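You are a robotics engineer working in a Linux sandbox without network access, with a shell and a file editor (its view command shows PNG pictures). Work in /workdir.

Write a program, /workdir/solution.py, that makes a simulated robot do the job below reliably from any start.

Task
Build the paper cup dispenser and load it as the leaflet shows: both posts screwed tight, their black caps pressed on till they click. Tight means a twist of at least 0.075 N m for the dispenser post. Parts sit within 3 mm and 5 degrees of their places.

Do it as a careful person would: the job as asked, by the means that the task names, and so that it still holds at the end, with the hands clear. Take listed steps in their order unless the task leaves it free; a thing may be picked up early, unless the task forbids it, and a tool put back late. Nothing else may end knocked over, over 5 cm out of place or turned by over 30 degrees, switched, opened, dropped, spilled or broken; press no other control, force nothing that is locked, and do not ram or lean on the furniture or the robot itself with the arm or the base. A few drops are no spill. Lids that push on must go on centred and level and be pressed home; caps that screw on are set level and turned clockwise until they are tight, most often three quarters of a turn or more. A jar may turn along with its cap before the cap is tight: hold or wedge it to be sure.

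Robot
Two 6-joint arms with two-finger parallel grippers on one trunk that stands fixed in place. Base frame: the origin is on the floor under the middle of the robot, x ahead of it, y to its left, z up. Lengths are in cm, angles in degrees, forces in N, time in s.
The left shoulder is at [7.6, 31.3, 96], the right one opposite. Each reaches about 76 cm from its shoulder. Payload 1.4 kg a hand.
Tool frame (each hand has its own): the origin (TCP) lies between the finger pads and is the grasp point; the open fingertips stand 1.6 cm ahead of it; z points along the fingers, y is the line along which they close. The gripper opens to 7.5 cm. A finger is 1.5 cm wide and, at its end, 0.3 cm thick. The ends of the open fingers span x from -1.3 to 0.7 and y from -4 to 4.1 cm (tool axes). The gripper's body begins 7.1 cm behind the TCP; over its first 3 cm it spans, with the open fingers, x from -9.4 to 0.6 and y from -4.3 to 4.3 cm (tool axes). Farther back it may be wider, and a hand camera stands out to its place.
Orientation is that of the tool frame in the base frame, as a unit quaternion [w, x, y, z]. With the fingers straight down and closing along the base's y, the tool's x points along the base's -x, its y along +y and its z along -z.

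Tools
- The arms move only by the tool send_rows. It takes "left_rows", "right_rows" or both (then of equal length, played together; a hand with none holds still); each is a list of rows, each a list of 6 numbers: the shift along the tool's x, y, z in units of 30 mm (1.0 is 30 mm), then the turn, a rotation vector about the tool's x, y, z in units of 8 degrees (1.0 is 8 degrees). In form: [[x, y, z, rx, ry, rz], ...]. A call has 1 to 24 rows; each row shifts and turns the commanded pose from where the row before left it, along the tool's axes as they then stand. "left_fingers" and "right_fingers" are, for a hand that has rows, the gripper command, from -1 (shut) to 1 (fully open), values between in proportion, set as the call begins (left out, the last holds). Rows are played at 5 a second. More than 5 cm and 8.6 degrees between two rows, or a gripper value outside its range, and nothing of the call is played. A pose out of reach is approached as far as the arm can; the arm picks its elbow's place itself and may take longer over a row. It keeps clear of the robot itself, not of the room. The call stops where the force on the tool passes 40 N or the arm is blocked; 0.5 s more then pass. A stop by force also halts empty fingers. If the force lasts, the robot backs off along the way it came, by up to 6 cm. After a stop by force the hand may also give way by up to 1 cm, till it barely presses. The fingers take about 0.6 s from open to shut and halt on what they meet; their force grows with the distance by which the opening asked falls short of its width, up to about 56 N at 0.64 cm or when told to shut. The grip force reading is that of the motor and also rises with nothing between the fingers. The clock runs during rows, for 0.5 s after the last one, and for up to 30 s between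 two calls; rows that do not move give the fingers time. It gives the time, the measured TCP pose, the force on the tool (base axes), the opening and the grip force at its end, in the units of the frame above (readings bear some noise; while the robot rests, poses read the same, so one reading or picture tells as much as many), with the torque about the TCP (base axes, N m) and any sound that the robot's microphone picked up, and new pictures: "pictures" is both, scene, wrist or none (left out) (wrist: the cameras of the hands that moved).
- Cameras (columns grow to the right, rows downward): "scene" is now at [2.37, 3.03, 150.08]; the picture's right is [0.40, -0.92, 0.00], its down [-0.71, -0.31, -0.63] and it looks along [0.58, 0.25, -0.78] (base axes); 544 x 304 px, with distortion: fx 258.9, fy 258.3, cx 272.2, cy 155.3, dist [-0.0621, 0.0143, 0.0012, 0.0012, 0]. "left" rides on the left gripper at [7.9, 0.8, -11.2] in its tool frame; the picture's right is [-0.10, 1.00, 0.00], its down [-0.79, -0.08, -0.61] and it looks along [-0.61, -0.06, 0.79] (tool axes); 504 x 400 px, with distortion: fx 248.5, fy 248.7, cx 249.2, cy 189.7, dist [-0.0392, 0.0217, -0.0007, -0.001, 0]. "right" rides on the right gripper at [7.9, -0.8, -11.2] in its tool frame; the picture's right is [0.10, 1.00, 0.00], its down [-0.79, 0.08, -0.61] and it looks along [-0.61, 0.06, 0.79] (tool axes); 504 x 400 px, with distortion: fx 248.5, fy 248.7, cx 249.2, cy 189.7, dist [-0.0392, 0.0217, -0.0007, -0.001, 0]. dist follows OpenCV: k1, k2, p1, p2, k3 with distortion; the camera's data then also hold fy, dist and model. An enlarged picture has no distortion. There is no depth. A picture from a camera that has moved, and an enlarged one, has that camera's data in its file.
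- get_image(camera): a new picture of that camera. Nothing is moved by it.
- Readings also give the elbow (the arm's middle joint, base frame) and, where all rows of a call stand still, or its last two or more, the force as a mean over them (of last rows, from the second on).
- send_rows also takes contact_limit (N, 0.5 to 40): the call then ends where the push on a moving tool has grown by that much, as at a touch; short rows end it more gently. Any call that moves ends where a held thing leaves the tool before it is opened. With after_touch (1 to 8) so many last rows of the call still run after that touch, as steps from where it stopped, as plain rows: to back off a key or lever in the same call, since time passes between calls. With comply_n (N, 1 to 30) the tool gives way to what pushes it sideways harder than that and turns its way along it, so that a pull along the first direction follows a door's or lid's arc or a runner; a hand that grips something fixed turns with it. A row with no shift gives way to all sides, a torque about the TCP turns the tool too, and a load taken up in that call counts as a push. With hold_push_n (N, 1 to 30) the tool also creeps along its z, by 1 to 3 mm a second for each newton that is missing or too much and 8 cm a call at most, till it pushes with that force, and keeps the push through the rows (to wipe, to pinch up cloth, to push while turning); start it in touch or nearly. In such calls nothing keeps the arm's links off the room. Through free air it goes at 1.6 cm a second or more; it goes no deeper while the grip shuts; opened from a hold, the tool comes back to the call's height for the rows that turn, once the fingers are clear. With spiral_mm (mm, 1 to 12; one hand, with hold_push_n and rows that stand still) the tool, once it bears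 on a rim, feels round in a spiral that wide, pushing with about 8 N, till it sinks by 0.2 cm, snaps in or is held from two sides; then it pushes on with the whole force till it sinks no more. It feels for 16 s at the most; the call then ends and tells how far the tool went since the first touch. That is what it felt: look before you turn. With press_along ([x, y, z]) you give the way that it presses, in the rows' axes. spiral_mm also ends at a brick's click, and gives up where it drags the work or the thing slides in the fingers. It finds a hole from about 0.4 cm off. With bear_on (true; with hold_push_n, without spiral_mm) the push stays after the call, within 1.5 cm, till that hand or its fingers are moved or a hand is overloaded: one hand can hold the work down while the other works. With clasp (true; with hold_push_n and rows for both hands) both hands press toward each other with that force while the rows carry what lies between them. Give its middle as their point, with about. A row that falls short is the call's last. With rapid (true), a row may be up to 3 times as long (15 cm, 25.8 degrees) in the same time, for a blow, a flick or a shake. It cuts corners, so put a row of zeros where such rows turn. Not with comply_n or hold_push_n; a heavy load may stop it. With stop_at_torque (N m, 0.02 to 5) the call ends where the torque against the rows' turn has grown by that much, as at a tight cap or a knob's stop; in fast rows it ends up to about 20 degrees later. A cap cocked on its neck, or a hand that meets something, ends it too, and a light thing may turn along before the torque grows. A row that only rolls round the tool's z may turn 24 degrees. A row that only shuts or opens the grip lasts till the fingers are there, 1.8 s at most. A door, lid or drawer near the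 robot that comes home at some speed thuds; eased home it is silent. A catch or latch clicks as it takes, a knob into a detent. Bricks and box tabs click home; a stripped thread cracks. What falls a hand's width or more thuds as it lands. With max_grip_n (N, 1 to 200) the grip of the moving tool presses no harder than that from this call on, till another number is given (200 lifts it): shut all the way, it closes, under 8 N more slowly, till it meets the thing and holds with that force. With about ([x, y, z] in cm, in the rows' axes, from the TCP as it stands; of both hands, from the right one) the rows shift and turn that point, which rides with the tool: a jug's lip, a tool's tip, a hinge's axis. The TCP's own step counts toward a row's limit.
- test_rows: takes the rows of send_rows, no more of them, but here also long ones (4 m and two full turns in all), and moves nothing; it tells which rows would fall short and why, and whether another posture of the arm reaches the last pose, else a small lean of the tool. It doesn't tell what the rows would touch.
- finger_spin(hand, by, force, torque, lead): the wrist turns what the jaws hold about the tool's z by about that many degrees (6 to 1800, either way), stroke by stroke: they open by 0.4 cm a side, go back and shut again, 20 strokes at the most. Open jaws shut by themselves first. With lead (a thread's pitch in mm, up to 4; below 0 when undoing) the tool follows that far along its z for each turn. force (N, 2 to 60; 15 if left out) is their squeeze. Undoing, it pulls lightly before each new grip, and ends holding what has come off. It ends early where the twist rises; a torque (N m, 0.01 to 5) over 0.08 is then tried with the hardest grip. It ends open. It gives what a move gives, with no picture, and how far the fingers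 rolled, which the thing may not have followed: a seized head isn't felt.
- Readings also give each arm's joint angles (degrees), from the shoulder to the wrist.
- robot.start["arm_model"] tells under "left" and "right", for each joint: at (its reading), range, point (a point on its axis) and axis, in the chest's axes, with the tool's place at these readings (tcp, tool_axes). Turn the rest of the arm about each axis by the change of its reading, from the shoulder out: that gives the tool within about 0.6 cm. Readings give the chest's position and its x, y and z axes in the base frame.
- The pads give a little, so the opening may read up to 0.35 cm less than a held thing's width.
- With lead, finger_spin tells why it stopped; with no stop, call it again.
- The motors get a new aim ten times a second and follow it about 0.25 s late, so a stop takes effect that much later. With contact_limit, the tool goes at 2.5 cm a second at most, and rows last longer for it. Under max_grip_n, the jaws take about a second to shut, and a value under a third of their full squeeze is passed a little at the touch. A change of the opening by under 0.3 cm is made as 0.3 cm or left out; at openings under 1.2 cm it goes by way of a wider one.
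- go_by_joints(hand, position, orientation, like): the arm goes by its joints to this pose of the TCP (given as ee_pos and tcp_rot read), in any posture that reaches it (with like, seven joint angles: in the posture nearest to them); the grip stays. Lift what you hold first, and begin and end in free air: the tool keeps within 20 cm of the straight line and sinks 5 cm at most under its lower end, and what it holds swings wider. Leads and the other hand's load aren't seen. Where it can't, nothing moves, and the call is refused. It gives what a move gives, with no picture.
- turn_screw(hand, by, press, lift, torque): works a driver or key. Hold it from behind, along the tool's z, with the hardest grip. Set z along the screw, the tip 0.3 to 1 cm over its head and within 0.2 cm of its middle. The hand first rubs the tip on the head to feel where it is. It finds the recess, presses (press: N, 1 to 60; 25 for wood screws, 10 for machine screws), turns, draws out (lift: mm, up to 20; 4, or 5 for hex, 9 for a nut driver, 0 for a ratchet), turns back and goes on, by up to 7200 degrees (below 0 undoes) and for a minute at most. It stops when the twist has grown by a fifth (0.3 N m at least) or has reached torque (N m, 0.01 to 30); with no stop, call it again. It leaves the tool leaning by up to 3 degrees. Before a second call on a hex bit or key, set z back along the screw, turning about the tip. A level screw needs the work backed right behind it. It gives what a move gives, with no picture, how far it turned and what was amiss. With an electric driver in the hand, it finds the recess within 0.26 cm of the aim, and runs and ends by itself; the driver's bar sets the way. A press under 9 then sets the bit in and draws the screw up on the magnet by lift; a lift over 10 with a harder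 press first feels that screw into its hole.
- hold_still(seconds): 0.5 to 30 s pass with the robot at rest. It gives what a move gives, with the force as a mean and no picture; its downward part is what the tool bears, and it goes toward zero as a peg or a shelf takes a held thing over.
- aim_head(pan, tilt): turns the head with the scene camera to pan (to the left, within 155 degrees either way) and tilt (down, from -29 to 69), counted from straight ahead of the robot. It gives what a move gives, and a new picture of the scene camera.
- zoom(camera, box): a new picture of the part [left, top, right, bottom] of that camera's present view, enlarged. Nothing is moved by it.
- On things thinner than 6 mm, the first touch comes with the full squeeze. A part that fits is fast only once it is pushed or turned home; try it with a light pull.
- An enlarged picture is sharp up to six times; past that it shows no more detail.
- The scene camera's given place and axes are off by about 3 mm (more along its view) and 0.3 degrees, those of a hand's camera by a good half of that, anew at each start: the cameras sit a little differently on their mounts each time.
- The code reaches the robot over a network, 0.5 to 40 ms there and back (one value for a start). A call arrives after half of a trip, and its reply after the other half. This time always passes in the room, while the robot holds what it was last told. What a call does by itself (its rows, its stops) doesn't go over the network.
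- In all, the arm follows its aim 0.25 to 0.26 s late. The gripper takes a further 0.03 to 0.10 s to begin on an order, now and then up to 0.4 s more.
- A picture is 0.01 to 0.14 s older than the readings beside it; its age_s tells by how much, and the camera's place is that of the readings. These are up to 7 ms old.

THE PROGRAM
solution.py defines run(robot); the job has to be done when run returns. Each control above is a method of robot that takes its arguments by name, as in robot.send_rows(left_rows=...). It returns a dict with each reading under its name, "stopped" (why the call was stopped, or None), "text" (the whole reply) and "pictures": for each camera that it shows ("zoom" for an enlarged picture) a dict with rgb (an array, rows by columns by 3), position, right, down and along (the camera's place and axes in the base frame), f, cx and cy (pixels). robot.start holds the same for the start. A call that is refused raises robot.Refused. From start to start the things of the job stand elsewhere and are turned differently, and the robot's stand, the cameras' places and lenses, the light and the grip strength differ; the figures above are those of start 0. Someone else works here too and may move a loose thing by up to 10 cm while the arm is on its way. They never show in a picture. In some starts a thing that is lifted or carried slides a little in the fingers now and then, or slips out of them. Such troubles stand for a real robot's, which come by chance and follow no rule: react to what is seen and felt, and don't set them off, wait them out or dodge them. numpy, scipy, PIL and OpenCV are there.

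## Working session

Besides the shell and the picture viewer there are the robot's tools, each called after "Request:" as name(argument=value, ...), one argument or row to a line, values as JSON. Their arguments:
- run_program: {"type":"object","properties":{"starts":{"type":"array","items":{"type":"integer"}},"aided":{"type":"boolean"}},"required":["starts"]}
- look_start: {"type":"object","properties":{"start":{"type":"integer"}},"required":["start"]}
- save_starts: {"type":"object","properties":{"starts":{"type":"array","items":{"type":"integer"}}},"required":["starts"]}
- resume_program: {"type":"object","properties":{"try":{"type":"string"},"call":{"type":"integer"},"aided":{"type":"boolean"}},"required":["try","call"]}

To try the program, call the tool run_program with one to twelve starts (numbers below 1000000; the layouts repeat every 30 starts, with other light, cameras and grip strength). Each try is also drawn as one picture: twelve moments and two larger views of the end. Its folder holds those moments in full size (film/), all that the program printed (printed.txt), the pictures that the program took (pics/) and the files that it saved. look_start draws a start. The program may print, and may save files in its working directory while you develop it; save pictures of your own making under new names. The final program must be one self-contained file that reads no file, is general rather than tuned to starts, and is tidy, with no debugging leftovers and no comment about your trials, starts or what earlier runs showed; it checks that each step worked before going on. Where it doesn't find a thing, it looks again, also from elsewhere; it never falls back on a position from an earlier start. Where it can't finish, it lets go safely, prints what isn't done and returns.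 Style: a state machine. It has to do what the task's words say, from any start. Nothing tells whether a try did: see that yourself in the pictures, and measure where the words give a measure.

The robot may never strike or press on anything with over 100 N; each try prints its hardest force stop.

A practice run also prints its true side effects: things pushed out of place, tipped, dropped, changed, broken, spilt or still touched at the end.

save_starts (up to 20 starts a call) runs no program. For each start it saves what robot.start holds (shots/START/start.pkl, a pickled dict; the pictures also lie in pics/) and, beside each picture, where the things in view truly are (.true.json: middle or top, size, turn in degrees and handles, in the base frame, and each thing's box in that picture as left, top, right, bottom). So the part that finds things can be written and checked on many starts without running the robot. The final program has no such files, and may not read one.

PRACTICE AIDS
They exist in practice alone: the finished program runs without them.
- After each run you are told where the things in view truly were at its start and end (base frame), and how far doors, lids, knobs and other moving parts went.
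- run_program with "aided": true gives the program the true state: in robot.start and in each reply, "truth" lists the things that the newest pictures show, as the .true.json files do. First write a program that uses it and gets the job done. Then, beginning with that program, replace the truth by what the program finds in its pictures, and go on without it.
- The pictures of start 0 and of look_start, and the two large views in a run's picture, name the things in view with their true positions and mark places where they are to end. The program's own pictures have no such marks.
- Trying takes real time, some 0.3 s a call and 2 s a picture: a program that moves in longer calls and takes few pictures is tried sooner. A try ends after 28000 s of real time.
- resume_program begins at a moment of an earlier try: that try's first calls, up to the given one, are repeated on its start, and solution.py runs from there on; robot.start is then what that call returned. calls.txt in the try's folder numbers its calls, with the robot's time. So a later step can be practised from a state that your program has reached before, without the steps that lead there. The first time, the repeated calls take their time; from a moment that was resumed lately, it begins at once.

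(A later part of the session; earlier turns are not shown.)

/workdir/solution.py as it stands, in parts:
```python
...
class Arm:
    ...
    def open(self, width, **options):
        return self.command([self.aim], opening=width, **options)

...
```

```bash
cd /workdir && sed -n 560,720p solution.py; sed -n 1460,1480p solution.py
```

```text
        eye = camera[:3, 3]
        middle = apply(place, (body.shape[0].low + body.shape[0].high) / 2)
        spacing = np.clip(pitch * norm(middle - eye) / picture.f, 0.08, 1.5)
        curves = [c for solid in body.shape for c in solid.edges(apply(inverse(place), eye), spacing)]
        points = apply(place, np.vstack([c[0] for c in curves]))
        tangents = np.vstack([c[1] for c in curves]) @ place[:3, :3].T
        keep = np.flatnonzero(picture.inside(picture.project(points)) & ((points - eye) @ camera[:3, 2] > 2))
        keep = keep[~body.hides(points[keep], eye, -0.03)]
        for other in others:
            if other is not body:
                keep = keep[~other.hides(points[keep], eye, -0.03)]
        for other in picture.blockers if screened else ():
            keep = keep[~other.hides(points[keep], eye, 0.25)]
        if isinstance(body.shape[0], Slab) and abs(unit(middle - eye) @ place[:3, 2]) < 0.3:
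            patches = picture.project(points[keep]) // (0.75 * pitch) @ (1, 4096)
            keep = keep[np.unique(patches, return_index=True)[1]]  # seen edge on, edges that fall together count once
        self.points, tangents = points[keep], tangents[keep]
        self.pixels = picture.project(self.points)
        along = picture.project(self.points + 0.01 * tangents / norm(tangents, axis=1)[:, None]) - self.pixels
        self.along = along / np.maximum(norm(along, axis=1), 1e-9)[:, None]
        self.across = self.along[:, ::-1] * (1, -1)
        local = apply(inverse(camera), self.points)
        self.scale = picture.f / local[:, 2]
        pull = np.c_[self.across, -(self.across * local[:, :2]).sum(1) / local[:, 2]]
        self.pull = (pull * self.scale[:, None]) @ camera[:3, :3].T

    def __len__(self):
        return len(self.points)

    def jacobian(self, body):
        """Pixels that each point moves across its edge for a step of the body, in the body's axes."""
        sign = int(self.body.rides_on(body)) - int(self.picture.camera.rides_on(body))
        place = body.pose
        moment = np.radians(np.cross(self.points - place[:3, 3], self.pull))
        return sign * np.c_[self.pull @ place[:3, :3], moment @ place[:3, :3]]

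    def crossings(self, reach):
        """The pixels at whole steps across each point."""
        return self.pixels[:, None] + np.arange(-reach, reach + 1)[:, None] * self.across[:, None]

    def strips(self, reach, shifts):
        """The colours at those pixels, for each of some shifts along the edge."""
        pixels = self.crossings(reach)
        return np.array([self.picture.sample(self.picture.smooth, pixels + k * self.along[:, None]) for k in shifts])

    def contrast(self, reach):
        """Edge strength at whole pixel steps across each point."""
        strips = self.strips(reach + 1, (-2.5, 0, 2.5))
        mean = strips.mean(0)
        slope = norm(mean[:, 2:] - mean[:, :-2], axis=2) / 2
        return np.maximum(slope - norm(strips[2] - strips[0], axis=2)[:, 1:-1] / 8, 0) / self.picture.noise

    def tinting(self, reach):
        """The same for glass, which draws the colours behind it toward its own green."""
        green = self.strips(reach + 5, (-5, -2.5, 0, 2.5, 5)).mean(0) @ GREENNESS - GLASS_GREENNESS
        fine, coarse = np.abs(ndimage.gaussian_filter1d(green, 1)), np.abs(ndimage.uniform_filter1d(green, 3))
        lasting = np.clip((coarse[:, 8:-2] - coarse[:, 2:-8]) / 0.8, 0, 1)
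        return 7.5 * np.maximum(fine[:, 6:-4] - fine[:, 4:-6], 0) * lasting

    def candidates(self, reach, count):
        """Offsets and weights of the strongest edges across each point."""
        slope = self.tinting(reach) if self.body.shape[0].clear else self.contrast(reach)
        slope = slope * self.picture.inside(self.crossings(reach), 1)
        left, mid, right = slope[:, :-2], slope[:, 1:-1], slope[:, 2:]
        peaks = np.where((mid > left) & (mid >= right), mid, 0)
        best = np.argsort(-peaks, axis=1)[:, :count]
        left, mid, right, peaks = (np.take_along_axis(a, best, 1) for a in (left, mid, right, peaks))
        fine = np.clip(0.5 * (right - left) / np.maximum(2 * mid - left - right, 1e-6), -0.5, 0.5)
        peaks = np.maximum(peaks - 0.7, 0)
        return best + 1 - reach + fine, peaks / (peaks + 2.0)


def coarse_search(jacobian, start, offsets, weights, reach):
    """Looks, by sampling, for the step that puts most points on edges."""
    rng = np.random.default_rng(0)
    thin = slice(None, None, 1 + len(jacobian) // 500)
    jacobian, offsets, weights = jacobian[thin], offsets[thin], weights[thin]
    _, effect, ways = np.linalg.svd(jacobian, full_matrices=False)
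    ways = ways[:max(1, (effect > 0.6 * math.sqrt(len(jacobian))).sum())]
    jacobian, start = (jacobian @ ways.T).astype(np.float32), ways @ start
    steps = np.arange(-reach, reach + 1)
    rows = np.arange(len(jacobian)) * len(steps)
    seeds, spread, blur = -start[None], 1.15, max(reach / 9, 1.5)
    for count, kept in ((4000, 24), (2400, 12), (1500, 6), (1200, 1)):
        table = (weights[..., None] * np.exp(-0.5 * ((steps - offsets[..., None]) / blur) ** 2)).max(1)
        table = table - 0.5 * table.mean(1, keepdims=True)
        table[:, [0, -1]] = 0
        trials = seeds[np.arange(count) % len(seeds)] + spread * rng.standard_normal((count, len(start)))
        trials[:len(seeds)] = seeds
        moves = np.clip(np.rint(trials.astype(np.float32) @ jacobian.T).astype(int) + reach, 0, 2 * reach)
        score = table.ravel()[moves + rows].mean(1) - 0.002 * ((trials + start) ** 2).sum(1)
        seeds = trials[np.argsort(-score)[:kept]]
        spread, blur = spread * 0.36, max(blur * 0.62, 1.2)
    return seeds[0] @ ways


class Fit:
    """Moves the loose bodies until the edges of the parts lie on the edges in the pictures.

    root is a square root of the covariance of the loose bodies' poses, each in its own axes.
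    """

    def __init__(self, pictures, parts, loose, root, others=(), search=True):
        self.pictures, self.parts, self.others = pictures, parts, list(parts) + [o for o in others if o not in parts]
        self.loose, self.root = loose, root
        self.priors = [body.local.copy() for body in loose]
        self.state = np.zeros(root.shape[1])
        self.covariance = np.eye(len(self.state))
        self.outlines, self.support = [], np.zeros(0)
        for reach in ([None] if search else []) + [9, 5]:
            self.improve(reach)

    def improve(self, reach):
        outlines = [Outline(picture, part, self.others) for picture in self.pictures for part in self.parts]
        self.outlines = outlines = [o for o in outlines if len(o) > 3]
        if not outlines:
            return
        jacobian = np.vstack([np.hstack([o.jacobian(body) for body in self.loose]) for o in outlines]) @ self.root
        search = reach is None
        if search:
            reach = int(np.clip(2.8 * np.percentile(norm(jacobian, axis=1), 85), 9, 110))
        found = [o.candidates(reach, 3 + reach // 9) for o in outlines]
        offsets, weights = np.vstack([f[0] for f in found]), np.vstack([f[1] for f in found])
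        scale = np.concatenate([o.scale for o in outlines])
        step = coarse_search(jacobian, self.state, offsets, weights, reach) if search else 0 * self.state
        floor = 0.6 + 0.012 * scale
        for width in np.geomspace(max(reach / 22, 2.5) if reach > 5 else 1.2, 0.5, 9):
            spread = np.hypot(floor, width)
            miss = offsets - (jacobian @ step)[:, None]
            share = weights * np.exp(-0.5 * (miss / spread[:, None]) ** 2)
            self.support = share.max(1)
            share /= share.sum(1, keepdims=True) + 0.12
            trust = share.sum(1) / spread ** 2 * 0.4
            normal = (jacobian.T * trust) @ jacobian + np.eye(len(step))
            push = jacobian.T @ ((share * miss).sum(1) / spread ** 2 * 0.4) - self.state - step
            step = step + np.linalg.solve(normal, push)
        self.state, self.covariance = self.state + step, np.linalg.inv(normal)
        for body, prior, change in zip(self.loose, self.priors, (self.root @ self.state).reshape(-1, 6)):
            body.local = prior @ twist(change)

    def match(self, body=None):
        """Mean support, from 0 to 1, that the pictures give to a part's edges, and how many points show."""
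        if not self.outlines:
            return 0.0, 0
        mine = np.concatenate([np.full(len(o), body in (None, o.body)) for o in self.outlines])
        return (float(self.support[mine].mean()) if mine.any() else 0.0), int(mine.sum())

    def undo(self):
        for body, prior in zip(self.loose, self.priors):
            body.local = prior


class Belief:
    """A Kalman filter over the poses of all bodies: hands, cameras and parts."""
    JITTER = vec(0.008, 0.008, 0.008, 0.03, 0.03, 0.03)

    def __init__(self):
        self.slots, self.covariance = {}, np.zeros((0, 0))

    def reset(self, body, spread):
        """Forgets what was known of a body. spread is a covariance or a list of standard deviations."""
    size, total = (np.max(ends, 0) - low).astype(int), 0
    for start, tile in zip(starts, tiles):
        scale = f / tile['f']
        fades = [np.minimum(np.bartlett(count) * count / 40, 1) for count in tile['rgb'].shape[:2]]
        weight = 1e-3 + np.outer(*fades) ** 2
        layers = np.dstack([tile['rgb'] * weight[..., None], weight]).astype(np.float32)
        matrix = np.c_[scale * np.eye(2), start - low + (scale - 1) / 2]
        total = total + cv2.warpAffine(layers, matrix, tuple(size), borderMode=cv2.BORDER_REPLICATE)
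    return dict(rgb=np.rint(total[..., :3] / total[..., 3:]).astype(np.uint8), f=f, cx=-low[0], cy=-low[1])


def camera_pose(data):
    u, _, v = np.linalg.svd(np.stack([data['right'], data['down'], data['along']], 1))
    return pose(data['position'], u @ v)


# ---------------------------------------------------------------- planning

Transfer = collections.namedtuple('Transfer', 'cost part arm grasp pick place direct', defaults=(True,))
APPROACH = 4.5  # the straight way of the fingers to a part and from it
LEEWAY = 0.3  # how much of a plan's margins may be used up by the way in which a part comes to sit in the fingers
```

```bash
cd /workdir && awk '$2>300 && $2<640' runs/039_start451/calls.txt | cut -c1-110 | awk '{printf "%s | ", $0} NR%4==0{print ""}' | cut -c1-260
```

```text
148 300.2 s send_rows | 149 303.9 s send_rows | 150 303.9 s zoom | 151 303.9 s zoom | 
152 305.1 s send_rows | 153 305.1 s zoom | 154 306.1 s send_rows | 155 307.7 s send_rows | 
156 308.8 s send_rows | 157 308.8 s zoom | 158 311.8 s send_rows | 159 311.8 s zoom | 
160 312.3 s zoom | 161 312.3 s zoom | 162 312.7 s zoom | 163 312.7 s zoom | 
164 317.1 s send_rows | 165 317.2 s zoom | 166 317.4 s zoom | 167 317.4 s zoom | 
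168 319.2 s send_rows | 169 319.3 s zoom | 170 319.3 s zoom | 171 320.5 s send_rows | 
172 321.5 s send_rows | 173 322.4 s send_rows | 174 323.4 s send_rows | 175 324.3 s send_rows | 
176 325.2 s send_rows | 177 325.2 s zoom | 178 325.2 s zoom | 179 326.4 s send_rows | 
180 327.3 s send_rows | 181 328.3 s send_rows | 182 329.2 s send_rows | 183 330.1 s send_rows | 
184 331.1 s send_rows | 185 331.1 s zoom | 186 331.1 s zoom | 187 332.3 s send_rows | 
188 333.2 s send_rows | 189 334.1 s send_rows | 190 335.1 s send_rows | 191 336.0 s send_rows | 
192 336.9 s send_rows | 193 337.9 s send_rows | 194 338.8 s send_rows | 195 339.7 s send_rows | 
196 340.6 s send_rows | 197 340.7 s zoom | 198 340.7 s zoom | 199 344.9 s send_rows | 
200 348.2 s send_rows | 201 351.2 s send_rows | 202 352.1 s send_rows | 203 353.0 s send_rows | 
204 356.4 s send_rows | 205 359.3 s send_rows | 206 363.6 s send_rows | 207 366.6 s send_rows | 
208 370.8 s send_rows | 209 373.7 s send_rows | 210 374.6 s send_rows | 211 378.4 s send_rows | 
212 381.3 s send_rows | 213 382.2 s send_rows | 214 386.4 s send_rows | 215 389.3 s send_rows | 
216 393.5 s send_rows | 217 396.4 s send_rows | 218 400.7 s send_rows | 219 403.7 s send_rows | 
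220 407.8 s send_rows | 221 410.9 s send_rows | 222 415.4 s send_rows | 223 418.4 s send_rows | 
224 422.9 s send_rows | 225 425.9 s send_rows | 226 430.5 s send_rows | 227 433.4 s send_rows | 
228 437.5 s send_rows | 229 440.5 s send_rows | 230 444.2 s send_rows | 231 447.2 s send_rows | 
232 450.7 s send_rows | 233 453.6 s send_rows | 234 457.8 s send_rows | 235 460.7 s send_rows | 
236 464.9 s send_rows | 237 467.8 s send_rows | 238 471.5 s send_rows | 239 474.5 s send_rows | 
240 478.2 s send_rows | 241 481.1 s send_rows | 242 485.3 s send_rows | 243 488.2 s send_rows | 
244 492.8 s send_rows | 245 495.7 s send_rows | 246 501.0 s send_rows | 247 504.0 s send_rows | 
248 509.4 s send_rows | 249 512.4 s send_rows | 250 517.7 s send_rows | 251 520.6 s send_rows | 
252 525.8 s send_rows | 253 529.0 s send_rows | 254 534.3 s send_rows | 255 537.2 s send_rows | 
256 542.6 s send_rows | 257 545.5 s send_rows | 258 549.9 s send_rows | 259 552.2 s send_rows | 
260 556.8 s send_rows | 261 557.7 s send_rows | 262 559.0 s send_rows | 263 559.0 s zoom | 
264 559.1 s zoom | 265 559.1 s zoom | 266 564.9 s send_rows | 267 566.0 s send_rows | 
268 566.0 s zoom | 269 566.1 s zoom | 270 566.1 s zoom | 271 566.1 s zoom | 
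272 566.1 s zoom | 273 566.1 s zoom | 274 567.5 s zoom | 275 567.5 s zoom | 
276 567.5 s zoom | 277 570.2 s send_rows | 278 573.6 s send_rows | 279 573.6 s zoom | 
280 573.6 s zoom | 281 574.8 s send_rows | 282 574.8 s zoom | 283 575.9 s send_rows | 
284 576.8 s send_rows | 285 577.7 s send_rows | 286 578.6 s send_rows | 287 579.8 s send_rows | 
288 579.8 s zoom | 289 586.1 s send_rows | 290 586.1 s zoom | 291 587.0 s zoom | 
292 587.0 s zoom | 293 587.4 s zoom | 294 587.4 s zoom | 295 591.5 s send_rows | 
296 591.6 s zoom | 297 591.7 s zoom | 298 591.8 s zoom | 299 594.1 s send_rows | 
300 594.1 s zoom | 301 594.1 s zoom | 302 595.4 s send_rows | 303 596.3 s send_rows | 
304 597.2 s send_rows | 305 598.2 s send_rows | 306 599.1 s send_rows | 307 600.0 s send_rows | 
308 600.0 s zoom | 309 600.0 s zoom | 310 601.2 s send_rows | 311 602.3 s send_rows | 
312 603.2 s send_rows | 313 604.1 s send_rows | 314 605.1 s send_rows | 315 606.0 s send_rows | 
316 606.9 s send_rows | 317 607.9 s send_rows | 318 608.8 s send_rows | 319 609.7 s send_rows | 
320 610.6 s send_rows | 321 611.7 s send_rows | 322 611.7 s zoom | 323 611.7 s zoom | 
324 613.0 s send_rows | 325 613.9 s send_rows | 326 614.8 s send_rows | 327 615.8 s send_rows | 
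328 615.8 s zoom | 329 615.8 s zoom | 330 617.0 s send_rows | 331 618.0 s send_rows | 
332 618.9 s send_rows | 333 619.8 s send_rows | 334 620.8 s send_rows | 335 621.7 s send_rows | 
336 621.7 s zoom | 337 621.7 s zoom | 338 622.9 s send_rows | 339 623.8 s send_rows | 
340 624.8 s send_rows | 341 625.7 s send_rows | 342 626.6 s send_rows | 343 627.5 s send_rows | 
344 627.5 s zoom | 345 627.6 s zoom | 346 628.8 s send_rows | 347 629.7 s send_rows | 
348 630.6 s send_rows | 349 631.5 s send_rows | 350 632.5 s send_rows | 351 633.4 s send_rows | 
352 634.3 s send_rows | 353 635.3 s send_rows | 354 636.2 s send_rows | 355 637.1 s send_rows | 
356 638.0 s send_rows | 357 639.0 s send_rows | 358 639.9 s send_rows | 
```

```bash
cd /workdir && cmp solution.py runs/039_start460/solution.py && echo "identical to the tried file"
sed -n 1,28p solution.py
echo ---; grep -n "open(\|pickle\|truth\|imwrite\|np.save\|np.load\|sleep\|TODO\|debug" solution.py | grep -v "arm.open\|def open\|self.open"
echo --- prints; grep -n "print(" solution.py
echo --- words; grep -n -i "trial\b\|earlier run\|start [0-9]\|practice\|tuned" solution.py
python - <<'E'
import ast,re,collections
s=open('solution.py').read(); t=ast.parse(s)
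names=[n.name for n in ast.walk(t) if isinstance(n,(ast.FunctionDef,ast.ClassDef))]
names+=[x.id for n in t.body if isinstance(n,ast.Assign) for tg in n.targets for x in ast.walk(tg) if isinstance(x,ast.Name)]
names+=[(a.asname or a.name) for n in t.body if isinstance(n,(ast.Import,ast.ImportFrom)) for a in n.names]
c=collections.Counter(re.findall(r'\w+',s))
print('unused:',[n for n in set(names) if c[n]<2 and not n.startswith('__')])
E
cat runs/039_*/printed.txt | sort | uniq -c
```

```text
identical to the tried file
"""Builds and loads the paper cup dispenser."""
import collections
import contextlib
import functools
import itertools
import math

import cv2
import numpy as np
from numpy.linalg import norm
from scipy import ndimage
from scipy.sparse.csgraph import dijkstra
from scipy.spatial import ConvexHull
from scipy.spatial.distance import cdist
from scipy.spatial.transform import Rotation


# ---------------------------------------------------------------- geometry
# Lengths are in cm and angles in degrees. A pose is a 4x4 matrix.


def vec(*values):
    return np.array(values, float)


def unit(v):
    return np.asarray(v, float) / max(norm(v), 1e-9)

---
--- prints
2465:        print('Setback: %s.' % trouble)
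2521:    print('Not done: %s.' % ', '.join(undone) if undone else 'The dispenser is built and loaded.')
--- words
unused: []
      1 Setback: SVD did not converge.
      1 Setback: a move was stopped in row 1 (right hand): the held thing left the tool.
      2 Setback: the cap has not clicked.
      1 Setback: the cups does not go in.
      1 Setback: the tube is not where it was.
     12 The dispenser is built and loaded.
```

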